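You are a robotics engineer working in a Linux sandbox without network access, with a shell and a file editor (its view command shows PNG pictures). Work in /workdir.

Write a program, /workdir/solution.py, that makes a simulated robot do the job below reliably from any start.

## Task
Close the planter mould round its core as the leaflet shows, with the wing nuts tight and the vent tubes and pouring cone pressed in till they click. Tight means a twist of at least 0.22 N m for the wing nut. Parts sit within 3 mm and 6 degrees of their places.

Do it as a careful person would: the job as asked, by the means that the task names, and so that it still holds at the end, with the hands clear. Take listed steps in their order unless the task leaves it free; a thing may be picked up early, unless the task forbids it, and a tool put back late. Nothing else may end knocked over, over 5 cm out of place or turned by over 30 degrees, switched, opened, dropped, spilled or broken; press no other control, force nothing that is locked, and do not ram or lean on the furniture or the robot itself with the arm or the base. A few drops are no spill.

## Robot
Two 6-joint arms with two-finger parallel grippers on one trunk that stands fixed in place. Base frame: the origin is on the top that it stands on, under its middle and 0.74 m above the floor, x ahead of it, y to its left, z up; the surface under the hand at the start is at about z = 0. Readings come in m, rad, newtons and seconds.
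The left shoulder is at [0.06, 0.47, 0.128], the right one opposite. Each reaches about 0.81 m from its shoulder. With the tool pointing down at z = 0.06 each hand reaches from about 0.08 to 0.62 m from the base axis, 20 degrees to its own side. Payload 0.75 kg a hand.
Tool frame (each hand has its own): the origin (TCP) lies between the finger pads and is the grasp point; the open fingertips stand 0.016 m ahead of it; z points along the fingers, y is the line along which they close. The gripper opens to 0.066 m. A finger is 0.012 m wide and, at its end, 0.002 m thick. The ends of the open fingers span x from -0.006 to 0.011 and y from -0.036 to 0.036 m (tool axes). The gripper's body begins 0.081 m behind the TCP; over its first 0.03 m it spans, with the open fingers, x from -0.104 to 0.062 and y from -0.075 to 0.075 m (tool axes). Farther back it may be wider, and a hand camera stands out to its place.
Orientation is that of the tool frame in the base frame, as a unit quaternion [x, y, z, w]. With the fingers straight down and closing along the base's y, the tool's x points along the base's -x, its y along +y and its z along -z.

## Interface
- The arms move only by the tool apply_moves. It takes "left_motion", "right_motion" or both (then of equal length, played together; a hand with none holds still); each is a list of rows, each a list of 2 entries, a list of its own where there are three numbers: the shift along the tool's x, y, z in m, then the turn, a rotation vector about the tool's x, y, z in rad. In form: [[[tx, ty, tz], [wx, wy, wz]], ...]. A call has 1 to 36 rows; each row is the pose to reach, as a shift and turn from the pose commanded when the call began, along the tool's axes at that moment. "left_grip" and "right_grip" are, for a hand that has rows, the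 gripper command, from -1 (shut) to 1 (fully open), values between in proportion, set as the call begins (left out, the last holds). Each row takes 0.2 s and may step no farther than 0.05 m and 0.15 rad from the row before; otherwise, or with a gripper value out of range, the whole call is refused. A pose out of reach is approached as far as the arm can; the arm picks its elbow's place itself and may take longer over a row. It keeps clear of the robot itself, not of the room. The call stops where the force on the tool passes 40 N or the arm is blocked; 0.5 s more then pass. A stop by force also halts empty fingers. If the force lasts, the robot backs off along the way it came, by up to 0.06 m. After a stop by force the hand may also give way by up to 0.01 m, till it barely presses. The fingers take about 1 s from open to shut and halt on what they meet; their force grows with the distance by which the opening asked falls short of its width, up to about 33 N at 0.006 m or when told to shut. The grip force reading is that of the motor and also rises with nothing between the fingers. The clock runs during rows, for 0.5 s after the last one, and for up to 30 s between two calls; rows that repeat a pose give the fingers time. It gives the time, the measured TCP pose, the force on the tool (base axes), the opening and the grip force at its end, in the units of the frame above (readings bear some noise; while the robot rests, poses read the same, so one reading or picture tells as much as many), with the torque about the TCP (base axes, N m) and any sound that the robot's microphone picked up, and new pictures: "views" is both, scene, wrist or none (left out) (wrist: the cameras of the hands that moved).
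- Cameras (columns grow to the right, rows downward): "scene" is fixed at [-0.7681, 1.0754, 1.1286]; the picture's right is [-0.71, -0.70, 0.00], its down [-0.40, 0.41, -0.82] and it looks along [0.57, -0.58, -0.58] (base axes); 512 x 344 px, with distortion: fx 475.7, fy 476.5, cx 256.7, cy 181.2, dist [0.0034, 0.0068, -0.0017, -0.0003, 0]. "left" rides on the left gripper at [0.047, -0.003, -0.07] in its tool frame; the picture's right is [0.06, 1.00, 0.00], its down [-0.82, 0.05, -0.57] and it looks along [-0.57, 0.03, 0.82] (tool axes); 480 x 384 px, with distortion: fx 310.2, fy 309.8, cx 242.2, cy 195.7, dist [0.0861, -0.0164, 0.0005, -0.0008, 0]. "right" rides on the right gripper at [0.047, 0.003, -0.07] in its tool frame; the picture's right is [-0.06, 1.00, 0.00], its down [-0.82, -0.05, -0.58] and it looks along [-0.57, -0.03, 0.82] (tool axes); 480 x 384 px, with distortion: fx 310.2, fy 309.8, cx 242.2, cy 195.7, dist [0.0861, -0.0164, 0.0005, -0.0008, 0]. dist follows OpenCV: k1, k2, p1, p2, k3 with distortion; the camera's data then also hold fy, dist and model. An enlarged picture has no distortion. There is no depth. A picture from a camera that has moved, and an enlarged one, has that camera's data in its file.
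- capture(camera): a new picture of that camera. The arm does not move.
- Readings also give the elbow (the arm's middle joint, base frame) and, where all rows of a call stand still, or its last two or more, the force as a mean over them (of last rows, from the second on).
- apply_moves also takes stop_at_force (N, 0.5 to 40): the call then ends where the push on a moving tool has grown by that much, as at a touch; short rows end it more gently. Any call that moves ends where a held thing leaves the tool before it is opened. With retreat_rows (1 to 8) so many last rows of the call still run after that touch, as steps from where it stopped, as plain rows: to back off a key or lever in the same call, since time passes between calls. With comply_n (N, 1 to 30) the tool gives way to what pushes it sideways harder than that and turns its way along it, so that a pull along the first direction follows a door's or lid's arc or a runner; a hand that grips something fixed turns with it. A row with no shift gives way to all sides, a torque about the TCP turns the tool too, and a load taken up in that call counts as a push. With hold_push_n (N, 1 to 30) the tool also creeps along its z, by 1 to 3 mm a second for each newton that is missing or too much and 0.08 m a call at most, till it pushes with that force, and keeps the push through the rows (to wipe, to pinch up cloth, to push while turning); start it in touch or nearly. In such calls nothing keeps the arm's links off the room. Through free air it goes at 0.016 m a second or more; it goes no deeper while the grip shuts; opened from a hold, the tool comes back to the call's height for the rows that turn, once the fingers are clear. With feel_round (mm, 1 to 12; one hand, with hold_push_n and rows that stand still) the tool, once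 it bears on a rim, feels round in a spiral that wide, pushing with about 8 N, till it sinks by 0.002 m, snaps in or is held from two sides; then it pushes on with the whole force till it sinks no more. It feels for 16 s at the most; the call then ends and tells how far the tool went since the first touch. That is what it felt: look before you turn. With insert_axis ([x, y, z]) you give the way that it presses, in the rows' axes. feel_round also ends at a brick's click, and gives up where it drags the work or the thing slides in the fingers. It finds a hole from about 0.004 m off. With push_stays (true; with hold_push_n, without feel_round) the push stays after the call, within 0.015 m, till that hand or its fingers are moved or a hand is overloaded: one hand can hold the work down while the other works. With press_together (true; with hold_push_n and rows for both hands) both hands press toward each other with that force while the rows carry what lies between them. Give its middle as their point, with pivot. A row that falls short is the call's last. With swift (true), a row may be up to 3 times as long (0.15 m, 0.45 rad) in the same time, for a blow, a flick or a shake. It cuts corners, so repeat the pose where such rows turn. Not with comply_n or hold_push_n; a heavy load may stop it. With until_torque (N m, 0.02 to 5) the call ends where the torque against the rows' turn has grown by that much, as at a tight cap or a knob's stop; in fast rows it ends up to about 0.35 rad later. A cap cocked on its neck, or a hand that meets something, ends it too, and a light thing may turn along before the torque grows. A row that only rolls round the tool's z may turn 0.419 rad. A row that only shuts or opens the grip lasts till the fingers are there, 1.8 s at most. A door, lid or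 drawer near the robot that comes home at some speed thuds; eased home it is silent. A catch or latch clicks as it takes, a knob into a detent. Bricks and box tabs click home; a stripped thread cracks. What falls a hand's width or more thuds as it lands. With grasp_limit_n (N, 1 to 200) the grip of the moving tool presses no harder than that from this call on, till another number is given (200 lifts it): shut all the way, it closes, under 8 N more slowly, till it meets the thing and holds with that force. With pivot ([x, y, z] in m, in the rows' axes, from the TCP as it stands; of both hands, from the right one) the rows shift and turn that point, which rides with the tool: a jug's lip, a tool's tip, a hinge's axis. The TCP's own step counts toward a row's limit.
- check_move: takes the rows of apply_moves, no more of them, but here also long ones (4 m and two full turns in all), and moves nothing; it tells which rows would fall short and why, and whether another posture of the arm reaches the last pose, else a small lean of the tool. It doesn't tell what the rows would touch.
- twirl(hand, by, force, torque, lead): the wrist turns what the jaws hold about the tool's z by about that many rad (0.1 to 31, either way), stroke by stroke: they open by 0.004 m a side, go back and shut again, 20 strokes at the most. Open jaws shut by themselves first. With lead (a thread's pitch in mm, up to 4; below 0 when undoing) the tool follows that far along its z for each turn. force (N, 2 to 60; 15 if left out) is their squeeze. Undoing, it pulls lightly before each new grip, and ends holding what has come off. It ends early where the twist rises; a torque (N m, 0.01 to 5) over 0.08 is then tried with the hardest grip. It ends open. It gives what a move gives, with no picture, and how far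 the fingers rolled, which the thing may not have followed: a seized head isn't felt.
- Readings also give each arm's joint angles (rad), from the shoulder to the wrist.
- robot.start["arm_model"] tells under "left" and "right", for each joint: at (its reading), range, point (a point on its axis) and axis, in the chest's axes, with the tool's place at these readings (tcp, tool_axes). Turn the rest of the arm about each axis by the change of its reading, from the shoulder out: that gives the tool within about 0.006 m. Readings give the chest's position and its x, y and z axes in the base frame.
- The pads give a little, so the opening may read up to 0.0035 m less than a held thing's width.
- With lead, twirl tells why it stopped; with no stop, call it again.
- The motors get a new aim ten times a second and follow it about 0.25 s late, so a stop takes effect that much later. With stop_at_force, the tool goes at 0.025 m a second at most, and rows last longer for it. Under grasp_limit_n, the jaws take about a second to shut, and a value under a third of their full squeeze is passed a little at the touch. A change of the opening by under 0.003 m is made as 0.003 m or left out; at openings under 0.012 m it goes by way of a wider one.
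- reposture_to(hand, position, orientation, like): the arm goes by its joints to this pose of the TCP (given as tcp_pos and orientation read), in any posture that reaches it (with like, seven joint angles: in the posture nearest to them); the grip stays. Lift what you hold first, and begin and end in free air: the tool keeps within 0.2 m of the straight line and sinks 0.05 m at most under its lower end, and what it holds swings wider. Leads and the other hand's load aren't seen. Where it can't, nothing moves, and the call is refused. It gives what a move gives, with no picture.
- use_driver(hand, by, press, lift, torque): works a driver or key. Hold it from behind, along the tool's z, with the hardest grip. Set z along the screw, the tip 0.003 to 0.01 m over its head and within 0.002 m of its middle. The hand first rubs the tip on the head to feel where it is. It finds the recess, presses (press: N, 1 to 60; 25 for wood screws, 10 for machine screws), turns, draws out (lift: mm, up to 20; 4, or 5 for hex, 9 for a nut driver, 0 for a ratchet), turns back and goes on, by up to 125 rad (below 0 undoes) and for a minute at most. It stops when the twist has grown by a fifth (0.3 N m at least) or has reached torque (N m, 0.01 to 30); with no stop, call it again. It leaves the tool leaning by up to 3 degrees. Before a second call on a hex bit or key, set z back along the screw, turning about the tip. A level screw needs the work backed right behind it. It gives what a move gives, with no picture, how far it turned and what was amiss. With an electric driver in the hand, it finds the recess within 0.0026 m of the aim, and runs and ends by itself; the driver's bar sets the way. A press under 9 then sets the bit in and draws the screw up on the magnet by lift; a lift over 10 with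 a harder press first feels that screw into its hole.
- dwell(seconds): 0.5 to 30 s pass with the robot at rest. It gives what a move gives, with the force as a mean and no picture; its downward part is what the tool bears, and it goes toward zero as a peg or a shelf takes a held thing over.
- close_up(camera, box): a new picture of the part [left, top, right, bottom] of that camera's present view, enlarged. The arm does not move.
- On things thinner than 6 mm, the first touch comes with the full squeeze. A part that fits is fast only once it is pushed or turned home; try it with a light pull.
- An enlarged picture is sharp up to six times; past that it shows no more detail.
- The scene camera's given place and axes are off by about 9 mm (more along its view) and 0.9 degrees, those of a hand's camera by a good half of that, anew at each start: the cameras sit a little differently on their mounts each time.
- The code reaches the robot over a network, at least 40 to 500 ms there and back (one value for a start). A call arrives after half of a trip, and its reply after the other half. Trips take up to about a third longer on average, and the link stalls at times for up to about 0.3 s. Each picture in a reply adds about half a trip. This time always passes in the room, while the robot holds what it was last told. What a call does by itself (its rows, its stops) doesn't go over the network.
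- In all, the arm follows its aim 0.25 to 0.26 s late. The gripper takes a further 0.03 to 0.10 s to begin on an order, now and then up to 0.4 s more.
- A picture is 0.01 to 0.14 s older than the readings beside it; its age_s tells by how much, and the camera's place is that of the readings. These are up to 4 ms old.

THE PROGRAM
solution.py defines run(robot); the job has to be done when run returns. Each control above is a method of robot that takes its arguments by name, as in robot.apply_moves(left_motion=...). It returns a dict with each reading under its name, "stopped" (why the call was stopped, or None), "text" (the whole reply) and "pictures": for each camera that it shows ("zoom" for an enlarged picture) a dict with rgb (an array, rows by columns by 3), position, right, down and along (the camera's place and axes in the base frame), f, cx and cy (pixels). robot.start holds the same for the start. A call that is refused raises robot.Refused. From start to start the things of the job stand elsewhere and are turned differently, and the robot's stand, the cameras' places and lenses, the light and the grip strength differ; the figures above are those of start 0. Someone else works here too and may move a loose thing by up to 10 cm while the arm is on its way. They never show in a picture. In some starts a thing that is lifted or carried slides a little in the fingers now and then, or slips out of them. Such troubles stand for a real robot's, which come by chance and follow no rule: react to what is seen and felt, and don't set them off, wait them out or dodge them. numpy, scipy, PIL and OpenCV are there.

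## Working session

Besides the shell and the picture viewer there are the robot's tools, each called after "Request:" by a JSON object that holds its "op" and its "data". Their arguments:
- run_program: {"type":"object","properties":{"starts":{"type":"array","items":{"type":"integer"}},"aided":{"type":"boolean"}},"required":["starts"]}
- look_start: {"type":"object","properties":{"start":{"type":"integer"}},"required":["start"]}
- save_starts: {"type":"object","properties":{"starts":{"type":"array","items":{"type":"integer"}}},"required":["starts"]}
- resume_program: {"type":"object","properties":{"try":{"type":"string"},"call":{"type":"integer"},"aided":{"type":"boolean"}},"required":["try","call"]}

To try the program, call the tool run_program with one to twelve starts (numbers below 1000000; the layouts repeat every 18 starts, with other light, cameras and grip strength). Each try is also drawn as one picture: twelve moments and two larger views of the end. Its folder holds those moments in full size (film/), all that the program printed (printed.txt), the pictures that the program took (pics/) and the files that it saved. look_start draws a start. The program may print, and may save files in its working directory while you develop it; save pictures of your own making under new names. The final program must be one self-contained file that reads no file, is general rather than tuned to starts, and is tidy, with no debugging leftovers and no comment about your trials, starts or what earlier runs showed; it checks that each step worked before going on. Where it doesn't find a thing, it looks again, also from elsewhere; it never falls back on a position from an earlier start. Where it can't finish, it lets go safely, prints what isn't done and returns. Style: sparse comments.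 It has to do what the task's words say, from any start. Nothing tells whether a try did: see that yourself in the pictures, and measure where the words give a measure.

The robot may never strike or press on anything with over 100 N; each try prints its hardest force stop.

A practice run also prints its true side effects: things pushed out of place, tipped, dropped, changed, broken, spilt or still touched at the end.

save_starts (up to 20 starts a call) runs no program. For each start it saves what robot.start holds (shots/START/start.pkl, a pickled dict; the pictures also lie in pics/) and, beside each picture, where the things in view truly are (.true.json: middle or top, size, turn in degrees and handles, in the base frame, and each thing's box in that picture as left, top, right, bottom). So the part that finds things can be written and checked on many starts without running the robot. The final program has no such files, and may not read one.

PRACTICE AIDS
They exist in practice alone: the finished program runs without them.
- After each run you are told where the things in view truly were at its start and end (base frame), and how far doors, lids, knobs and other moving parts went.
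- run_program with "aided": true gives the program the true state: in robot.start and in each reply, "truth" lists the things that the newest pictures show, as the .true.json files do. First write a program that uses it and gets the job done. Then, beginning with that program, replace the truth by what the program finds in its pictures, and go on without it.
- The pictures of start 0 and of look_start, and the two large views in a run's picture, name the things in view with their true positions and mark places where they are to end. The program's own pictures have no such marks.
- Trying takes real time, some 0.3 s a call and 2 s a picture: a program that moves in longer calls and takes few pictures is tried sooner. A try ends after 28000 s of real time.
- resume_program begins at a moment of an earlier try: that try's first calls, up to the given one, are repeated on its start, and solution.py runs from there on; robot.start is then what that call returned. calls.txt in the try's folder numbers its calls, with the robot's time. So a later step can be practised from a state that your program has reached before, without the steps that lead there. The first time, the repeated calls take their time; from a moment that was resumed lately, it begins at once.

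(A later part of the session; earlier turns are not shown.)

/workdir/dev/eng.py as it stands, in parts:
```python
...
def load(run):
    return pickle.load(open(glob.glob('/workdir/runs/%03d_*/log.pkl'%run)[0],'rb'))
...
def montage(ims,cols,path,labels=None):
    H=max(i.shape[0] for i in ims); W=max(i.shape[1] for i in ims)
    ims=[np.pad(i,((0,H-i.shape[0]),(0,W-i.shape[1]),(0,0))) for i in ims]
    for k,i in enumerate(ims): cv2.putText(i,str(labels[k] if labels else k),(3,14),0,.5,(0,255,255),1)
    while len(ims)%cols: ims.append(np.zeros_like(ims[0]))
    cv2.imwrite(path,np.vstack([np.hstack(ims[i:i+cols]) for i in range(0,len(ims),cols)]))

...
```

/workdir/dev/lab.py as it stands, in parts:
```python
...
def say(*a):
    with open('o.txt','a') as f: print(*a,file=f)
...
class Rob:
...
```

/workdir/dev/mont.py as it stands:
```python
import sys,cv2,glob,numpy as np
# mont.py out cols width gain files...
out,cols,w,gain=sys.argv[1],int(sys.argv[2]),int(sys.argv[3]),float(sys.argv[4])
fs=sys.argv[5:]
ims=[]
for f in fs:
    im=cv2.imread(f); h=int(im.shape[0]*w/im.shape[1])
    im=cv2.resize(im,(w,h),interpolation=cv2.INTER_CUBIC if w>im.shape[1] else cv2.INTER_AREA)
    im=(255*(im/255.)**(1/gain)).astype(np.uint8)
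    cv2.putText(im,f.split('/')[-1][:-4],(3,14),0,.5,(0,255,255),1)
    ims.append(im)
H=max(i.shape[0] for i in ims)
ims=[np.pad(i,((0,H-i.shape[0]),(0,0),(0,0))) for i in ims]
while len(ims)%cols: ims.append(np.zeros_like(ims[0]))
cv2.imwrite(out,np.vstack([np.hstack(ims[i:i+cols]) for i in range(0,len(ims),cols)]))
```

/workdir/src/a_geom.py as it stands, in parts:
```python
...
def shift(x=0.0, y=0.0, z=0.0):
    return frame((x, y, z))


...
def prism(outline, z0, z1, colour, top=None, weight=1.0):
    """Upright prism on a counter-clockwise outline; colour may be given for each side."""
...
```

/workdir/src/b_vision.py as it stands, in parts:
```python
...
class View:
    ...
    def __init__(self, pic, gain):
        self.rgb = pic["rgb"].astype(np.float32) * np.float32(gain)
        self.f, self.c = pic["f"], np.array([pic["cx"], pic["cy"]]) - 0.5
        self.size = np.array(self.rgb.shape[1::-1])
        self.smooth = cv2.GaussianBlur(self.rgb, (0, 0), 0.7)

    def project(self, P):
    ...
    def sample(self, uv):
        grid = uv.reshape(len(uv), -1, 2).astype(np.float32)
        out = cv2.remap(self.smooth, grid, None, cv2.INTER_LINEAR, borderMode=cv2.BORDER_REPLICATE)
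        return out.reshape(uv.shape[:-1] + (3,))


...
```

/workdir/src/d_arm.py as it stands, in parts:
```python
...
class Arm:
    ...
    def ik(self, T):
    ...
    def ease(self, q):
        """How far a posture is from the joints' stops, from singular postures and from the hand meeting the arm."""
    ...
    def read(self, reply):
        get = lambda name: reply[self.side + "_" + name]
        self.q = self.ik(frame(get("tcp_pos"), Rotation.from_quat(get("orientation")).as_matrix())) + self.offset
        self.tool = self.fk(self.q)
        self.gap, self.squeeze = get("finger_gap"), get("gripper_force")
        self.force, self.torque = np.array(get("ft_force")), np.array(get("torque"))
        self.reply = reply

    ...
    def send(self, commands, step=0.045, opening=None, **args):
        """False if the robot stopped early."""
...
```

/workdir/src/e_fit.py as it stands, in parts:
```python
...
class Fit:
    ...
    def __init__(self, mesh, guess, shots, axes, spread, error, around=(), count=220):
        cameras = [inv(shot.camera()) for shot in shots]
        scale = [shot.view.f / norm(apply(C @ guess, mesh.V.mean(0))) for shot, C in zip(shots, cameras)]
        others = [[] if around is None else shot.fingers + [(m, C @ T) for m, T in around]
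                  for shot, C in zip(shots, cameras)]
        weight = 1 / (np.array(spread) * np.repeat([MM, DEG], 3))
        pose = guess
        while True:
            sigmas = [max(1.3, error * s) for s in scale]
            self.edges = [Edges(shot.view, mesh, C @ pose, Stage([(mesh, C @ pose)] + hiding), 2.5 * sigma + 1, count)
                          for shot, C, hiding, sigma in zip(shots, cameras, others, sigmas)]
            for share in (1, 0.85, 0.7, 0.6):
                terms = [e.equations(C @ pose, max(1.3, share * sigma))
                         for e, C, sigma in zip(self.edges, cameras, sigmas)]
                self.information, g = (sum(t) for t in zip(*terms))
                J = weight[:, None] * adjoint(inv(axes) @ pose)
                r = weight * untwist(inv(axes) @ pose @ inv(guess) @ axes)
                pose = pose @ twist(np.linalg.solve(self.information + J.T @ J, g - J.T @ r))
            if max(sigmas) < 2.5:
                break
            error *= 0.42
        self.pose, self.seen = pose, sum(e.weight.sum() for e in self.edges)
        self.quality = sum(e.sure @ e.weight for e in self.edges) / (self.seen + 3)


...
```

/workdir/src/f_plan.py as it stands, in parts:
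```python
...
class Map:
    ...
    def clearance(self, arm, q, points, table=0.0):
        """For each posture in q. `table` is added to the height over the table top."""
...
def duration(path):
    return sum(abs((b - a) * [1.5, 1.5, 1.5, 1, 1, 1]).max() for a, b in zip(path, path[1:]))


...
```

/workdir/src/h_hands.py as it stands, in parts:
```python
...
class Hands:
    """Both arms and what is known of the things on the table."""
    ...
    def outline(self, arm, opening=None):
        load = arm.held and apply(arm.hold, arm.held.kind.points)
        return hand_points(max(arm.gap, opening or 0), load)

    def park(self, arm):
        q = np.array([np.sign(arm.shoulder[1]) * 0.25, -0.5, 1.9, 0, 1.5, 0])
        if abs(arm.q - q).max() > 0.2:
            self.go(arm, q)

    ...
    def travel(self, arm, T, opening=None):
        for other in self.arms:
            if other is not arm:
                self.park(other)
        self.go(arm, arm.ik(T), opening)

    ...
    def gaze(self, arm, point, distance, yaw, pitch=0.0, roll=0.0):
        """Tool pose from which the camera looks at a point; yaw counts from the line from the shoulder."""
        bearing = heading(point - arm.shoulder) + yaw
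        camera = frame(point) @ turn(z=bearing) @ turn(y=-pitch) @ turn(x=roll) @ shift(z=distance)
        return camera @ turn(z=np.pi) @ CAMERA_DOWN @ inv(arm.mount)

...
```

```bash
cd /workdir; for r in 018_start14 020_start14 021_start14; do echo "=== $r"; cat runs/$r/solution.py; done; head -50 runs/020_start14/o.txt
```

```text
=== 018_start14
import sys; sys.path.insert(0,'/workdir/dev')
from eng import *
from dbg import *
def run(robot):
    r=Log(robot); rng=np.random.default_rng(0)
    try:
        a=Arm(r,'left'); C=a.tool.copy()
        def go(T,n=1,hold=0,**k):
            nonlocal C
            u=untwist(inv(C)@T); rows=[[(u[:3]*i/n).tolist(),(u[3:]*i/n).tolist()] for i in range(1,n+1)]
            a.call('apply_moves',left_motion=rows+rows[-1:]*hold,**k); C=T
        q0=np.array([-1.05,.2,1.4,0,1.54,0])
        go(a.fk(q0),n=12)
        for s,steps in ((np.array([0,0,0,1,1,1.]),[0]*8+list(range(1,21))),(np.array([1,1,-1,0,0,0.]),[0]*6+list(range(1,17)))):
            A=[];B=[]
            for i in steps:
                go(a.fk(q0+s*(40+i)*1e-3)); B.append((a.q-q0)*1e3)
                go(a.fk(q0)); A.append((a.q-q0)*1e3)
            for j in np.nonzero(s)[0]:
                say('B j%d'%(j+1),' '.join('%d'%round(x[j]*s[j]) for x in B))
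                say('A j%d'%(j+1),' '.join('%d'%round(x[j]*s[j]) for x in A))
    finally: r.save()
=== 020_start14
import sys; sys.path.insert(0,'/workdir/dev')
from lab import *
@guarded
def run(robot,box):
    job=Hands(Rob(robot)); box.append(job)
    job.things=[Thing(*truth_pose(t)) for t in robot.start['truth']]
    job.things.append(Thing(CONE,flat(.4966,-.1265,0)))
    job.fixtures.append((prism(box_(40,200),0,260,WHITE),shift(.62,0.0)))
    say([t.kind.name for t in job.things])
    plate=job.things[0]; cal=Calibration(job.arms); cal.plate=plate.pose
    for a in job.arms:
        a.limber(); say(a.side,a.friction,a.sag)
        shots=[job.shoot(a)]
        for gap in (.04,.018):
            a.send([a.command]*2,opening=gap); shots.append(job.shoot(a))
        cal.add_fingers(a,shots)
    for a in job.arms:
        for k,T in enumerate(job.varied_views(a,apply(cal.plate,[0,0,.04]),6)):
            say(np.round(a.ik(T),2))
            job.travel(a,T,opening=OPEN)
            s=job.shoot(a,plate.points(),.01)
            f=Fit(PLATE.mesh,cal.plate,[s],s.tool(),(10,10,10,3,3,3),(12 if k<1 else 6 if k<3 else 3)*MM)
            snap(job,'cal',[s],f); say(a.side,'q %.2f'%f.quality,U(inv(cal.plate)@f.pose))
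            cal.add_plate(s,f); plate.pose=cal.plate
    say(np.round(cal.misfit,1)); say(cal.plate)
    for a in job.arms: say(a.offset/DEG,U(inv(a.nominal)@a.mount))
    checkpoint(job,'cal14')
import eng; box_=eng.box
=== 021_start14
import sys; sys.path.insert(0,'/workdir/dev')
from lab import *
@guarded
def run(robot,box):
    job=Hands(Rob(robot)); box.append(job)
    job.things=[Thing(*truth_pose(t)) for t in robot.start['truth']]
    job.things.append(Thing(CONE,flat(.4966,-.1265,0)))
    job.fixtures.append((prism(box_(40,200),0,260,WHITE),shift(.62,0.0)))
    say([t.kind.name for t in job.things])
    plate=job.things[0]; cal=Calibration(job.arms); cal.origin=plate.pose
    for a in job.arms:
        a.limber(); say(a.side,a.friction,a.sag)
        shots=[job.shoot(a)]
        for gap in (.04,.018):
            a.send([a.command]*2,opening=gap); shots.append(job.shoot(a))
        cal.add_fingers(a,shots)
    for a in job.arms:
        for k,T in enumerate(job.varied_views(a,apply(cal.plate,[0,0,.04]),6)):
            say(np.round(a.ik(T),2))
            job.travel(a,T,opening=OPEN)
            s=job.shoot(a,plate.points(),.01)
            f=Fit(PLATE.mesh,cal.plate,[s],s.tool(),(10,10,10,3,3,3),(12 if k<1 else 6 if k<3 else 3)*MM)
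            snap(job,'cal',[s],f); say(a.side,'q %.2f'%f.quality,U(inv(cal.plate)@f.pose))
            cal.add_plate(s,f); plate.pose=cal.plate
    say(np.round(cal.misfit,1)); say(cal.plate)
    for a in job.arms: say(a.offset/DEG,U(inv(a.nominal)@a.mount))
    checkpoint(job,'cal14')
import eng; box_=eng.box
['plate', 'core', 'quarter', 'clip', 'quarter', 'clip', 'quarter', 'clip', 'quarter', 'clip', 'lid', 'wing nut', 'vent tube', 'wing nut', 'vent tube', 'wing nut', 'pouring cone']
   [1 apply_moves]  left joints allow a turn about the tool's z of: [3.142, -2.793]
   [2 apply_moves]  left joints allow a turn about the tool's z of: [3.142, -2.793]
   [3 apply_moves]  left joints allow a turn about the tool's z of: [3.142, -2.793]
   [4 apply_moves]  left joints allow a turn about the tool's z of: [3.142, -2.793]
   [5 apply_moves]  left joints allow a turn about the tool's z of: [3.142, -2.793]
   [6 apply_moves]  left joints allow a turn about the tool's z of: [3.142, -2.793]
   [7 apply_moves]  left joints allow a turn about the tool's z of: [3.142, -2.793]
left [0.0031 0.0082 0.0102 0.0046 0.0011 0.0058] [ 0.0006 -0.0065  0.0049  0.0028 -0.0047  0.0009]
   [9 apply_moves]  left joints allow a turn about the tool's z of: [3.142, -2.793]
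   [11 apply_moves]  left joints allow a turn about the tool's z of: [3.142, -2.793]
   [13 apply_moves]  right joints allow a turn about the tool's z of: [3.316, -2.618]
   [14 apply_moves]  right joints allow a turn about the tool's z of: [3.491, -2.443]
   [15 apply_moves]  right joints allow a turn about the tool's z of: [3.316, -2.618]
   [16 apply_moves]  right joints allow a turn about the tool's z of: [3.491, -2.443]
   [17 apply_moves]  right joints allow a turn about the tool's z of: [3.316, -2.618]
   [18 apply_moves]  right joints allow a turn about the tool's z of: [3.491, -2.443]
   [19 apply_moves]  right joints allow a turn about the tool's z of: [3.316, -2.618]
right [0.0041 0.0089 0.0098 0.0044 0.0032 0.0048] [ 0.001  -0.0012  0.0003  0.0006 -0.0015  0.0047]
   [21 apply_moves]  right joints allow a turn about the tool's z of: [3.316, -2.618]
   [23 apply_moves]  right joints allow a turn about the tool's z of: [3.316, -2.618]
[-1.44 -0.09  1.86 -0.29  1.32  0.34]
   [25 apply_moves]  right joints allow a turn about the tool's z of: [2.967, -2.967]
   [26 apply_moves]  left joints allow a turn about the tool's z of: [2.618, -3.316]
left q 0.32 [ -9.21 -15.37  -5.2   -3.11  -1.76  -1.73]
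[-1.32  0.17  1.54 -0.26  1.56  0.94]
   [28 apply_moves]  left joints allow a turn about the tool's z of: [2.094, -4.014]
left q 0.27 [ 2.51  3.05 -0.59 -0.8  -2.42 -2.43]
[-1.33  0.51  1.01 -0.17  1.84  1.41]
   [30 apply_moves]  left joints allow a turn about the tool's z of: [1.571, -4.363]
left q 0.34 [-4.54 -2.66 -3.63 -1.56 -1.02 -2.67]
[-1.31  0.21  1.49 -0.23  1.25  2.13]
   [32 apply_moves]  left joints allow a turn about the tool's z of: [0.873, -5.061]
left q 0.29 [-0.45 -1.69 -1.89  0.44 -0.35 -0.28]
[-1.33  0.57  0.93 -0.29  1.58  2.56]
   [34 apply_moves]  left joints allow a turn about the tool's z of: [0.349, -5.585]
left q 0.29 [ 1.42 -0.17  0.   -0.15  0.07  0.56]
[-1.33  0.57  0.93 -0.29  1.58  2.56]
   [36 apply_moves]  left joints allow a turn about the tool's z of: [0.349, -5.585]
left q 0.27 [-0.25 -0.03 -2.24 -0.08  0.27 -0.13]
Traceback (most recent call last):
  File "/workdir/dev/lab.py", line 61, in run
    try: f(robot,box)
         ~^^^^^^^^^^^
  File "solution.py", line 18, in run
    for k,T in enumerate(job.varied_views(a,apply(cal.plate,[0,0,.04]),6)):
                         ~~~~~~~~~~~~~~~~^^^^^^^^^^^^^^^^^^^^^^^^^^^^^^^^
  File "/workdir/src/h_hands.py", line 97, in varied_views
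    chosen = [q[norm(q - arm.q, axis=1).argmin()]]
                ~~~~~~~~~~~~~~~~~~~~~~~~~~~~~~^^
```

```bash
cd /workdir; python3 dev/mont.py tmp/m.png 3 512 1 shots/{2,4,7,9,12,13}/pics/000_scene.png; python3 - <<'E'
import pickle
for s in list(range(18))+[22,31,40,48,103,207]:
    st=pickle.load(open('/workdir/shots/%d/start.pkl'%s,'rb'))
    print(s,st['left_tcp_pos'],st['right_tcp_pos'],st['arm_model']['left']['point'][1],st['chest position'])
E
```

```text
0 [0.353, 0.2246, 0.2398] [0.338, -0.099, 0.2176] [0.06, 0.47, 0.0] [0.0002, -0.0001, 0.1279]
1 [0.321, 0.1481, 0.2559] [0.2779, -0.0748, 0.2735] [0.06, 0.47, 0.0] [0.0, 0.0001, 0.1279]
2 [0.3136, 0.164, 0.2699] [0.3355, -0.1036, 0.2171] [0.06, 0.47, 0.0] [-0.0002, -0.0001, 0.1278]
3 [0.3355, 0.1086, 0.218] [0.3122, -0.1665, 0.2567] [0.06, 0.47, 0.0] [-0.0001, -0.0, 0.1279]
4 [0.312, 0.1663, 0.2806] [0.2712, -0.0971, 0.269] [0.06, 0.47, 0.0] [-0.0001, -0.0, 0.1279]
5 [0.371, 0.1907, 0.2182] [0.3307, -0.1208, 0.2181] [0.06, 0.47, 0.0] [0.0, 0.0, 0.128]
6 [0.3209, 0.1491, 0.2573] [0.3243, -0.1367, 0.2185] [0.06, 0.47, 0.0] [-0.0, -0.0001, 0.128]
7 [0.3192, 0.1526, 0.2754] [0.33, -0.1227, 0.2624] [0.06, 0.47, 0.0] [0.0001, -0.0, 0.128]
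8 [0.3049, 0.2875, 0.3184] [0.2871, -0.0006, 0.2154] [0.06, 0.47, 0.0] [0.0001, 0.0, 0.1279]
9 [0.3266, 0.1346, 0.2418] [0.3954, -0.4715, 0.2375] [0.06, 0.47, 0.0] [0.0001, -0.0001, 0.128]
10 [0.3, 0.1883, 0.2646] [0.3492, -0.0386, 0.2158] [0.06, 0.47, 0.0] [-0.0001, 0.0, 0.1279]
11 [0.3401, 0.091, 0.2163] [0.3653, -0.2514, 0.2176] [0.06, 0.47, 0.0] [0.0001, -0.0, 0.128]
12 [0.3163, 0.2754, 0.3344] [0.3408, -0.0869, 0.2172] [0.06, 0.47, 0.0] [0.0001, 0.0001, 0.1281]
13 [0.3289, 0.1289, 0.2465] [0.3334, -0.1115, 0.2412] [0.06, 0.47, 0.0] [-0.0001, -0.0001, 0.1279]
14 [0.4298, 0.3802, 0.2181] [0.3777, -0.6455, 0.2056] [0.06, 0.47, 0.0] [-0.0001, 0.0, 0.1279]
15 [0.3745, 0.185, 0.2174] [0.2778, -0.0728, 0.2483] [0.06, 0.47, 0.0] [0.0, -0.0, 0.1281]
16 [0.3498, 0.2953, 0.2797] [0.2877, 0.0051, 0.2161] [0.06, 0.47, 0.0] [-0.0001, 0.0002, 0.128]
17 [0.3601, 0.3042, 0.2446] [0.3501, -0.0285, 0.2132] [0.06, 0.47, 0.0] [0.0, -0.0, 0.1279]
22 [0.348, 0.2307, 0.2187] [0.338, -0.0956, 0.2177] [0.06, 0.47, 0.0] [-0.0002, 0.0, 0.1279]
31 [0.322, 0.1462, 0.263] [0.3179, -0.1535, 0.2643] [0.06, 0.47, 0.0] [0.0001, -0.0, 0.1281]
40 [0.3191, 0.1507, 0.2181] [0.2801, -0.063, 0.2416] [0.06, 0.47, 0.0] [0.0, -0.0001, 0.1281]
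48 [0.3333, 0.254, 0.2784] [0.3498, -0.0402, 0.218] [0.06, 0.47, 0.0] [-0.0, -0.0002, 0.1281]
103 [0.3157, 0.1601, 0.274] [0.3214, -0.1436, 0.2184] [0.06, 0.47, 0.0] [0.0001, -0.0, 0.128]
207 [0.3217, 0.1459, 0.2185] [0.3945, -0.472, 0.2139] [0.06, 0.47, 0.0] [0.0001, 0.0, 0.1279]
```

View /workdir/tmp/m.png

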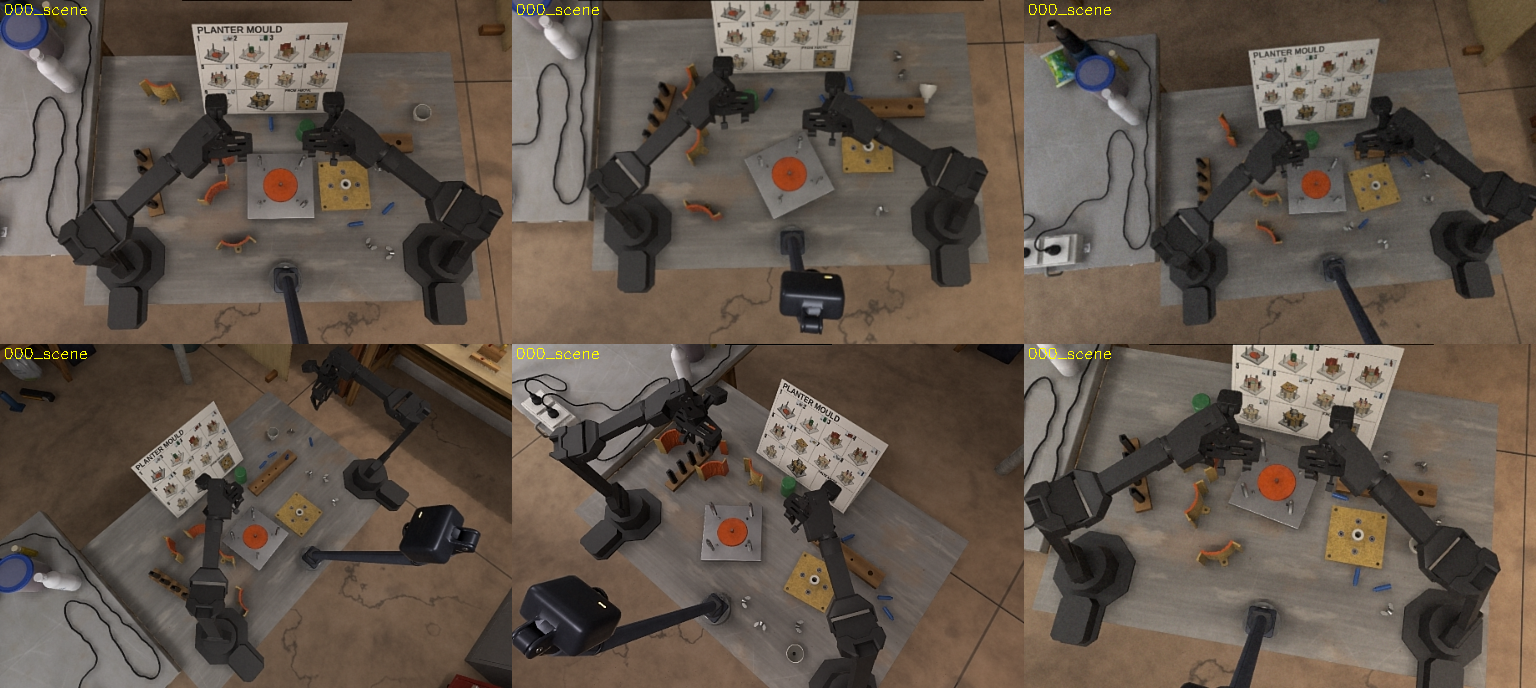

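```bash
cd /workdir; grep -v "joints allow" runs/021_start14/o.txt | head -50; python3 dev/mont.py tmp/m2.png 4 400 1 shots/{2,4,7,9,12,13}/pics/000_{left,right}.png
```

```text
['plate', 'core', 'quarter', 'clip', 'quarter', 'clip', 'quarter', 'clip', 'quarter', 'clip', 'lid', 'wing nut', 'vent tube', 'wing nut', 'vent tube', 'wing nut', 'pouring cone']
left [0.0026 0.0085 0.0098 0.0057 0.0013 0.0037] [ 0.0009 -0.0072  0.0051  0.0018 -0.0046  0.0008]
right [0.0039 0.0084 0.0106 0.0043 0.0038 0.0047] [-0.0001 -0.0006 -0.0015  0.0008 -0.0005  0.0037]
[-0.9   0.28  1.3  -0.39  1.63 -0.39]
left q 0.83 [-1.14  3.3  -3.46  1.43  0.77 -2.41]
[-1.09  0.01  1.71 -0.29  0.77 -2.05]
left q 0.81 [-4.17  4.   -1.82  0.63  0.99  0.3 ]
[-1.31  0.63  0.73  0.27  1.48 -2.86]
left q 0.80 [-2.17 -1.11 -1.83 -0.11  0.05  0.14]
[-1.04  0.67  0.6   0.27  1.92  1.5 ]
left q 0.80 [0.28 0.71 0.7  0.59 0.08 0.02]
[-1.39  0.4   1.18  0.62  1.23  2.63]
left q 0.77 [-0.    0.04 -0.31  0.33 -0.29 -0.28]
[-1.05  0.    1.73  0.28  0.75  2.2 ]
left q 0.82 [ 0.36 -0.03  0.09  0.54 -0.15  0.19]
[ 0.88  0.1   1.62  0.28  1.37 -0.28]
right q 0.83 [ 2.03  9.1  -4.62  2.31 -1.76  2.36]
[ 1.43  0.39  1.2  -0.27  1.67  0.74]
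right q 0.81 [ 0.05  1.92  1.42 -0.2  -0.06  0.  ]
[0.77 0.44 1.11 0.62 1.26 2.5 ]
right q 0.80 [ 0.29 -0.78 -0.35 -0.35  0.38  0.17]
[ 1.32  0.69  0.61 -0.27  1.54  2.84]
right q 0.82 [ 0.11  0.26  0.23 -0.49  0.29  0.02]
[ 1.31  0.61  0.75 -0.62  1.71 -1.8 ]
right q 0.83 [-0.13 -0.34  0.77  0.04  0.46  0.09]
[ 1.15  0.22  1.37 -0.22  0.98 -2.82]
right q 0.84 [-0.79 -0.41  1.23 -0.25  0.28  0.08]
[0.9 0.5 1.3 1.4 1.2 2.5 1.5 2.  1.6 2.4 1.9 2.1 1.3 1.1 0.8 1.3 1.  0.7]
[[-0.0025  1.      0.0003  0.3127]
 [-1.     -0.0025 -0.0005  0.0089]
 [-0.0005 -0.0003  1.     -0.0001]
 [ 0.      0.      0.      1.    ]]
[ 0.8648 -0.2549  0.113  -1.5298 -0.2542 -1.4733] [ 1.9   1.35  1.25  0.35  0.03 -0.53]
[-1.1732  0.1844  0.0069  2.8601 -0.1281  0.414 ] [-3.07 -3.2   5.19 -0.03  0.23  0.32]
== checkpoint cal14 021_start14 call 54 t=94
calls 54 sim 94 wall 72 in calls 68 cpu 5
```

View /workdir/tmp/m2.png

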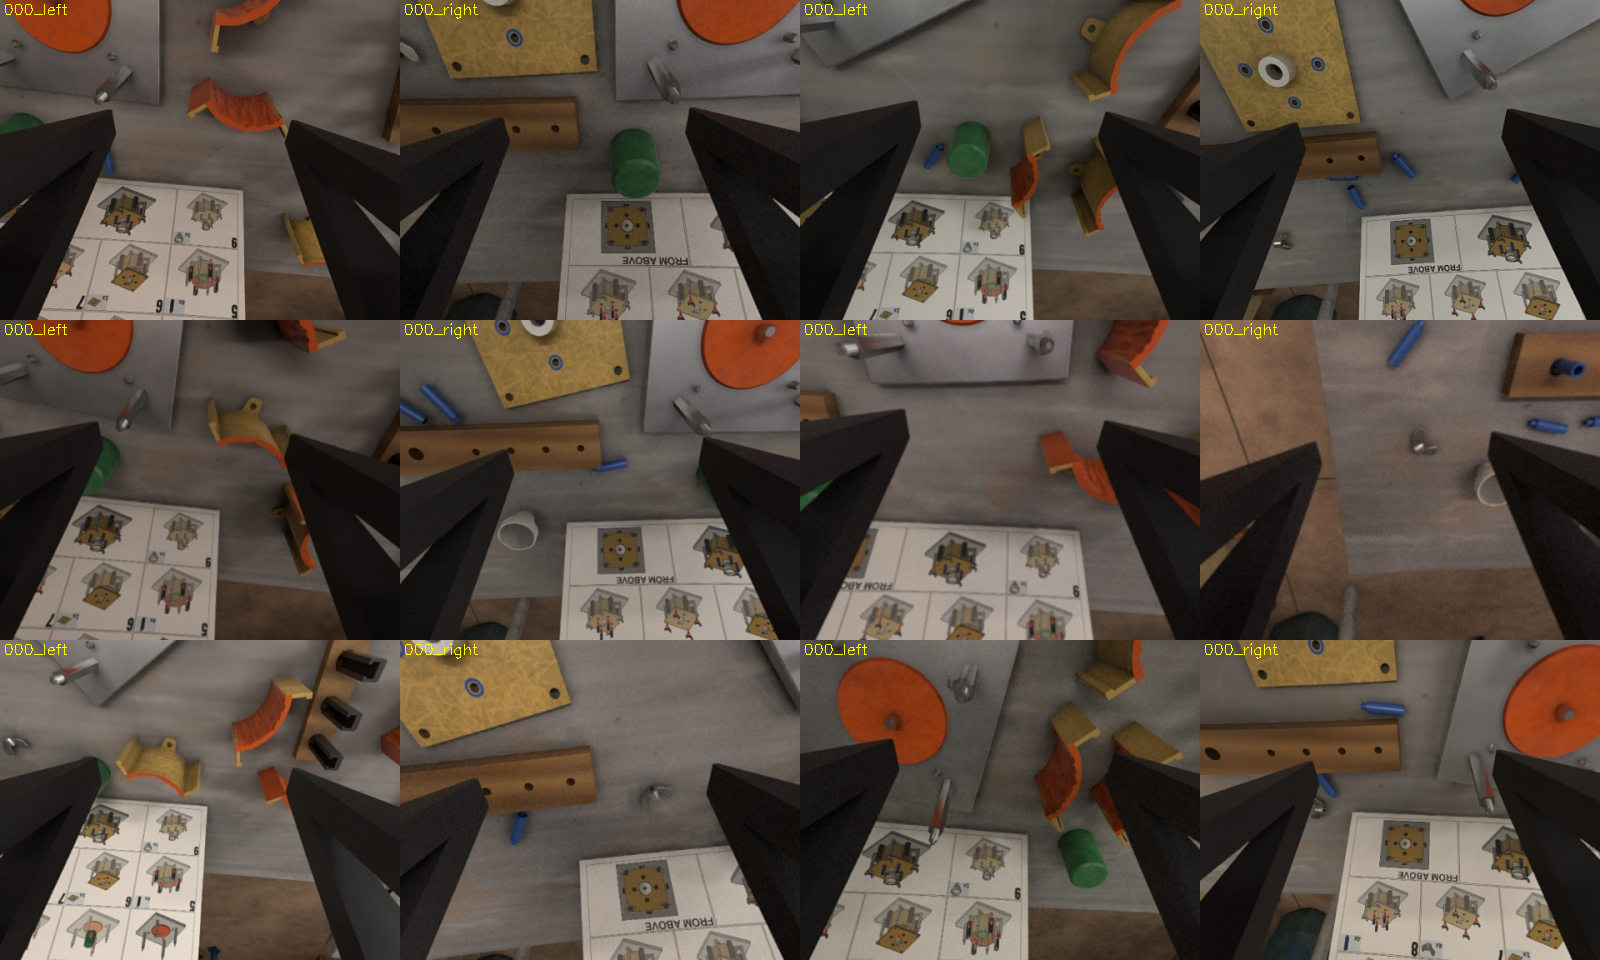

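```bash
cd /workdir; python3 - <<'E'
import re
p='src/b_vision.py'; s=open(p).read()
s=s.replace('''        self.rgb = pic["rgb"].astype(np.float32) * np.float32(gain)
''','''        self.rgb = cv2.GaussianBlur(pic["rgb"].astype(np.float32) * np.float32(gain), (0, 0), 0.7)
''').replace('''        self.smooth = cv2.GaussianBlur(self.rgb, (0, 0), 0.7)
''','').replace('cv2.remap(self.smooth,','cv2.remap(self.rgb,')
open(p,'w').write(s)
p='src/e_fit.py'; s=open(p).read()
s=s.replace('''        pose = guess
        while True:
''','''        pose = guess
        for _ in range(6):
''')
open(p,'w').write(s)
p='src/d_arm.py'; s=open(p).read()
s=s.replace('''            while True:
                q = self.command''','''            for _ in range(12):
                q = self.command''')
open(p,'w').write(s)
E
cat > solution.py <<'E'
import sys; sys.path.insert(0,'/workdir/dev')
from ex import *
import eng
def stitched(job,arm):
    parts=[[job.robot.close_up(camera=arm.side,box=[x,y,x+240,y+192]) for x in (0,240)] for y in (0,192)]
    pic=dict(parts[0][0]['pictures']['zoom'])
    say([(r['pictures']['zoom']['f'],r['pictures']['zoom']['cx'],r['pictures']['zoom']['cy'],r['pictures']['zoom']['rgb'].shape) for row in parts for r in row])
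    pic['rgb']=np.vstack([np.hstack([r['pictures']['zoom']['rgb'] for r in row]) for row in parts])
    return pic,[t for row in parts for r in row for t in r.get('truth',[])]
@guarded
def run(robot,box):
    job=Hands(Rob(robot)); box.append(job)
    job.fixtures.append((prism(eng.box(500,800),0,130,ANY),shift(.3)))
    job.fixtures.append((prism(eng.box(150,400),0,260,ANY),shift(.7)))
    data=dict(start=robot.start,fingers=[],survey=[])
    for a in job.arms:
        job.park(a)
    data['scene']=job.robot.capture(camera='scene')
    for a in job.arms:
        side=np.sign(a.shoulder[1])
        for k,(x,y) in enumerate(((.42,.45),(.45,.15),(.2,.1),(.17,.33))):
            P=np.array([x,y*side,0]); opts=[(p,r,job.gaze(a,P,.42,yw*DEG,p*DEG,r*DEG)) for yw in range(-180,180,30) for p in (0,15,30) for r in (-15,0,15)]
            q=a.ik(np.array([o[2] for o in opts])); m=job.map()
            cost=np.array([np.hypot(o[0],o[1])/15 for o in opts])+np.array([duration([a.q,x]) for x in q])*.5
            cost[(a.ease(q)<.05)|(m.clearance(a,q,job.outline(a))<.02)]=np.inf
            i=cost.argmin(); say(a.side,k,opts[i][:2],np.round(q[i],2),round(cost[i],2))
            job.travel(a,opts[i][2])
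            pic,tr=stitched(job,a); data['survey'].append((a.side,a.gap,pic,tr,a.reply))
            if k==0:
                for gap in (.04,.018):
                    a.send([a.command]*2,opening=gap); data['fingers'].append((a.side,a.gap,job.robot.close_up(camera=a.side,box=[0,0,480,384])['pictures']['zoom']))
                a.send([a.command]*2,opening=OPEN)
    pickle.dump(data,open('data.pkl','wb'))
E
```

```text
(no output)
```

Request:
{"op": "run_program", "data": {"starts": [4,9], "aided": true}}

```text
start 4: the program ran to its end; ended at 79 s after 56 calls; force stops 0; side effects: none; picture: runs/035_start4/film.png
truly, at the start (base frame, m): mould plate middle [0.213, 0.003, 0.063], turned -65.0 degrees; mould core middle [0.446, 0.121, 0.035], turned 13.0 degrees; mould quarter middle [0.299, 0.276, 0.045], turned -113.0 degrees; flange clip middle [0.333, 0.433, 0.047], turned 73.0 degrees; mould quarter middle [0.107, 0.262, 0.045], turned -21.0 degrees; flange clip middle [0.383, 0.418, 0.047], turned 73.0 degrees; mould quarter middle [0.464, 0.21, 0.045], turned 80.0 degrees; flange clip middle [0.433, 0.404, 0.047], turned 73.0 degrees; mould quarter middle [0.493, 0.298, 0.045], turned -97.0 degrees; flange clip middle [0.483, 0.389, 0.047], turned 73.0 degrees; mould lid middle [0.293, -0.244, 0.015], turned -91.0 degrees; wing nut middle [0.595, -0.357, 0.009], turned 173.0 degrees; vent tube middle [0.46, -0.215, 0.007], turned -95.0 degrees; wing nut middle [0.531, -0.371, 0.009], turned 1.0 degrees; vent tube middle [0.475, 0.063, 0.007], turned -33.0 degrees; vent tube middle [0.506, -0.201, 0.007], turned -170.0 degrees
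truly, at the end (base frame, m): mould plate middle [0.213, 0.003, 0.063], turned -65.0 degrees; mould core middle [0.446, 0.121, 0.035], turned 13.0 degrees; mould quarter middle [0.299, 0.276, 0.045], turned -113.0 degrees; flange clip middle [0.333, 0.433, 0.047], turned 73.0 degrees; mould quarter middle [0.107, 0.262, 0.045], turned -21.0 degrees; flange clip middle [0.383, 0.418, 0.047], turned 73.0 degrees; mould quarter middle [0.464, 0.21, 0.045], turned 80.0 degrees; flange clip middle [0.433, 0.404, 0.047], turned 73.0 degrees; mould quarter middle [0.493, 0.298, 0.045], turned -97.0 degrees; flange clip middle [0.483, 0.389, 0.047], turned 73.0 degrees; mould lid middle [0.293, -0.244, 0.015], turned -91.0 degrees; wing nut middle [0.595, -0.357, 0.009], turned 173.0 degrees; vent tube middle [0.46, -0.215, 0.007], turned -95.0 degrees; wing nut middle [0.531, -0.371, 0.009], turned 1.0 degrees; vent tube middle [0.475, 0.063, 0.007], turned -33.0 degrees; wing nut middle [0.199, -0.519, 0.009], turned 123.0 degrees

start 9: the program ran to its end; ended at 68 s after 56 calls; force stops 0; side effects: none; picture: runs/035_start9/film.png
truly, at the start (base frame, m): mould plate middle [0.239, 0.093, 0.063], turned -175.0 degrees; mould core middle [0.488, -0.07, 0.035], turned 117.0 degrees; mould quarter middle [0.269, 0.251, 0.045], turned 97.0 degrees; flange clip middle [0.262, 0.46, 0.047], turned 102.0 degrees; mould quarter middle [0.093, 0.329, 0.045], turned 61.0 degrees; flange clip middle [0.312, 0.471, 0.047], turned 102.0 degrees; mould quarter middle [0.432, 0.239, 0.045], turned -27.0 degrees; flange clip middle [0.363, 0.482, 0.047], turned 102.0 degrees; mould quarter middle [0.442, 0.378, 0.045], turned 78.0 degrees; flange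 clip middle [0.414, 0.493, 0.047], turned 102.0 degrees; mould lid middle [0.173, -0.121, 0.015], turned -87.0 degrees; wing nut middle [0.27, -0.307, 0.009], turned 169.0 degrees; vent tube middle [0.376, -0.448, 0.007], turned 141.0 degrees; wing nut middle [0.487, -0.423, 0.009], turned -142.0 degrees; vent tube middle [0.462, -0.195, 0.007], turned 94.0 degrees; wing nut middle [0.199, -0.343, 0.009], turned -51.0 degrees
truly, at the end (base frame, m): mould plate middle [0.239, 0.093, 0.063], turned -175.0 degrees; mould core middle [0.488, -0.07, 0.035], turned 117.0 degrees; mould quarter middle [0.269, 0.251, 0.045], turned 97.0 degrees; flange clip middle [0.262, 0.46, 0.047], turned 102.0 degrees; mould quarter middle [0.093, 0.329, 0.045], turned 61.0 degrees; flange clip middle [0.312, 0.471, 0.047], turned 102.0 degrees; mould quarter middle [0.432, 0.239, 0.045], turned -27.0 degrees; flange clip middle [0.363, 0.482, 0.047], turned 102.0 degrees; mould quarter middle [0.442, 0.378, 0.045], turned 78.0 degrees; flange clip middle [0.414, 0.493, 0.047], turned 102.0 degrees; mould lid middle [0.173, -0.121, 0.015], turned -87.0 degrees; wing nut middle [0.27, -0.307, 0.009], turned 169.0 degrees; vent tube middle [0.376, -0.448, 0.007], turned 141.0 degrees; wing nut middle [0.487, -0.423, 0.009], turned -142.0 degrees; vent tube middle [0.462, -0.195, 0.007], turned 94.0 degrees; wing nut middle [0.199, -0.343, 0.009], turned -51.0 degrees
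```

```bash
cd /workdir; cut -c1-250 runs/035_start4/o.txt; python3 - <<'E'
import sys; sys.path.insert(0,'dev')
from lab import *
ims=[]
for r in (4,9):
    d=pickle.load(open('runs/035_start%d/data.pkl'%r,'rb'))
    ims+=[cv2.resize(s[2]['rgb'][:,:,::-1],(480,384),interpolation=cv2.INTER_AREA) for s in d['survey']]
montage(ims,4,'tmp/m.png')
E
```

```text
   [5 capture]  taken
left 0 (0, 0) [ 0.25  0.1   1.21 -0.64  1.96 -1.42] 0.71
[(637.8, 480.4, 391.4, (384, 480, 3)), (637.8, 7.1, 391.4, (384, 480, 3)), (637.0, 480.1, 7.6, (384, 480, 3)), (637.0, 7.4, 7.6, (384, 480, 3))]
left 1 (0, 0) [-0.47  0.47  0.65 -0.6   1.77 -2.01] 0.55
[(637.8, 480.4, 391.4, (384, 480, 3)), (637.8, 7.1, 391.4, (384, 480, 3)), (637.0, 480.1, 7.6, (384, 480, 3)), (637.0, 7.4, 7.6, (384, 480, 3))]
left 2 (0, 0) [-0.93  0.23  1.02 -0.65  1.99 -1.47] 0.34
[(637.8, 480.4, 391.4, (384, 480, 3)), (637.8, 7.1, 391.4, (384, 480, 3)), (637.0, 480.1, 7.6, (384, 480, 3)), (637.0, 7.4, 7.6, (384, 480, 3))]
left 3 (0, 0) [-0.34 -0.46  1.77 -0.6   2.1  -1.18] 0.56
[(637.8, 480.4, 391.4, (384, 480, 3)), (637.8, 7.1, 391.4, (384, 480, 3)), (637.0, 480.1, 7.6, (384, 480, 3)), (637.0, 7.4, 7.6, (384, 480, 3))]
right 0 (0, 0) [-0.25  0.1   1.21  0.64  1.96  1.42] 0.71
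[(637.8, 480.4, 391.4, (384, 480, 3)), (637.8, 7.1, 391.4, (384, 480, 3)), (637.0, 480.1, 7.6, (384, 480, 3)), (637.0, 7.4, 7.6, (384, 480, 3))]
right 1 (0, 0) [0.47 0.47 0.66 0.59 1.77 2.01] 0.54
[(637.8, 480.4, 391.4, (384, 480, 3)), (637.8, 7.1, 391.4, (384, 480, 3)), (637.0, 480.1, 7.6, (384, 480, 3)), (637.0, 7.4, 7.6, (384, 480, 3))]
right 2 (0, 0) [0.93 0.23 1.03 0.65 1.98 1.47] 0.34
[(637.8, 480.4, 391.4, (384, 480, 3)), (637.8, 7.1, 391.4, (384, 480, 3)), (637.0, 480.1, 7.6, (384, 480, 3)), (637.0, 7.4, 7.6, (384, 480, 3))]
right 3 (0, 0) [ 0.34 -0.46  1.78  0.6   2.1   1.18] 0.55
[(637.8, 480.4, 391.4, (384, 480, 3)), (637.8, 7.1, 391.4, (384, 480, 3)), (637.0, 480.1, 7.6, (384, 480, 3)), (637.0, 7.4, 7.6, (384, 480, 3))]
calls 56 sim 76 wall 48 in calls 47 cpu 2
```

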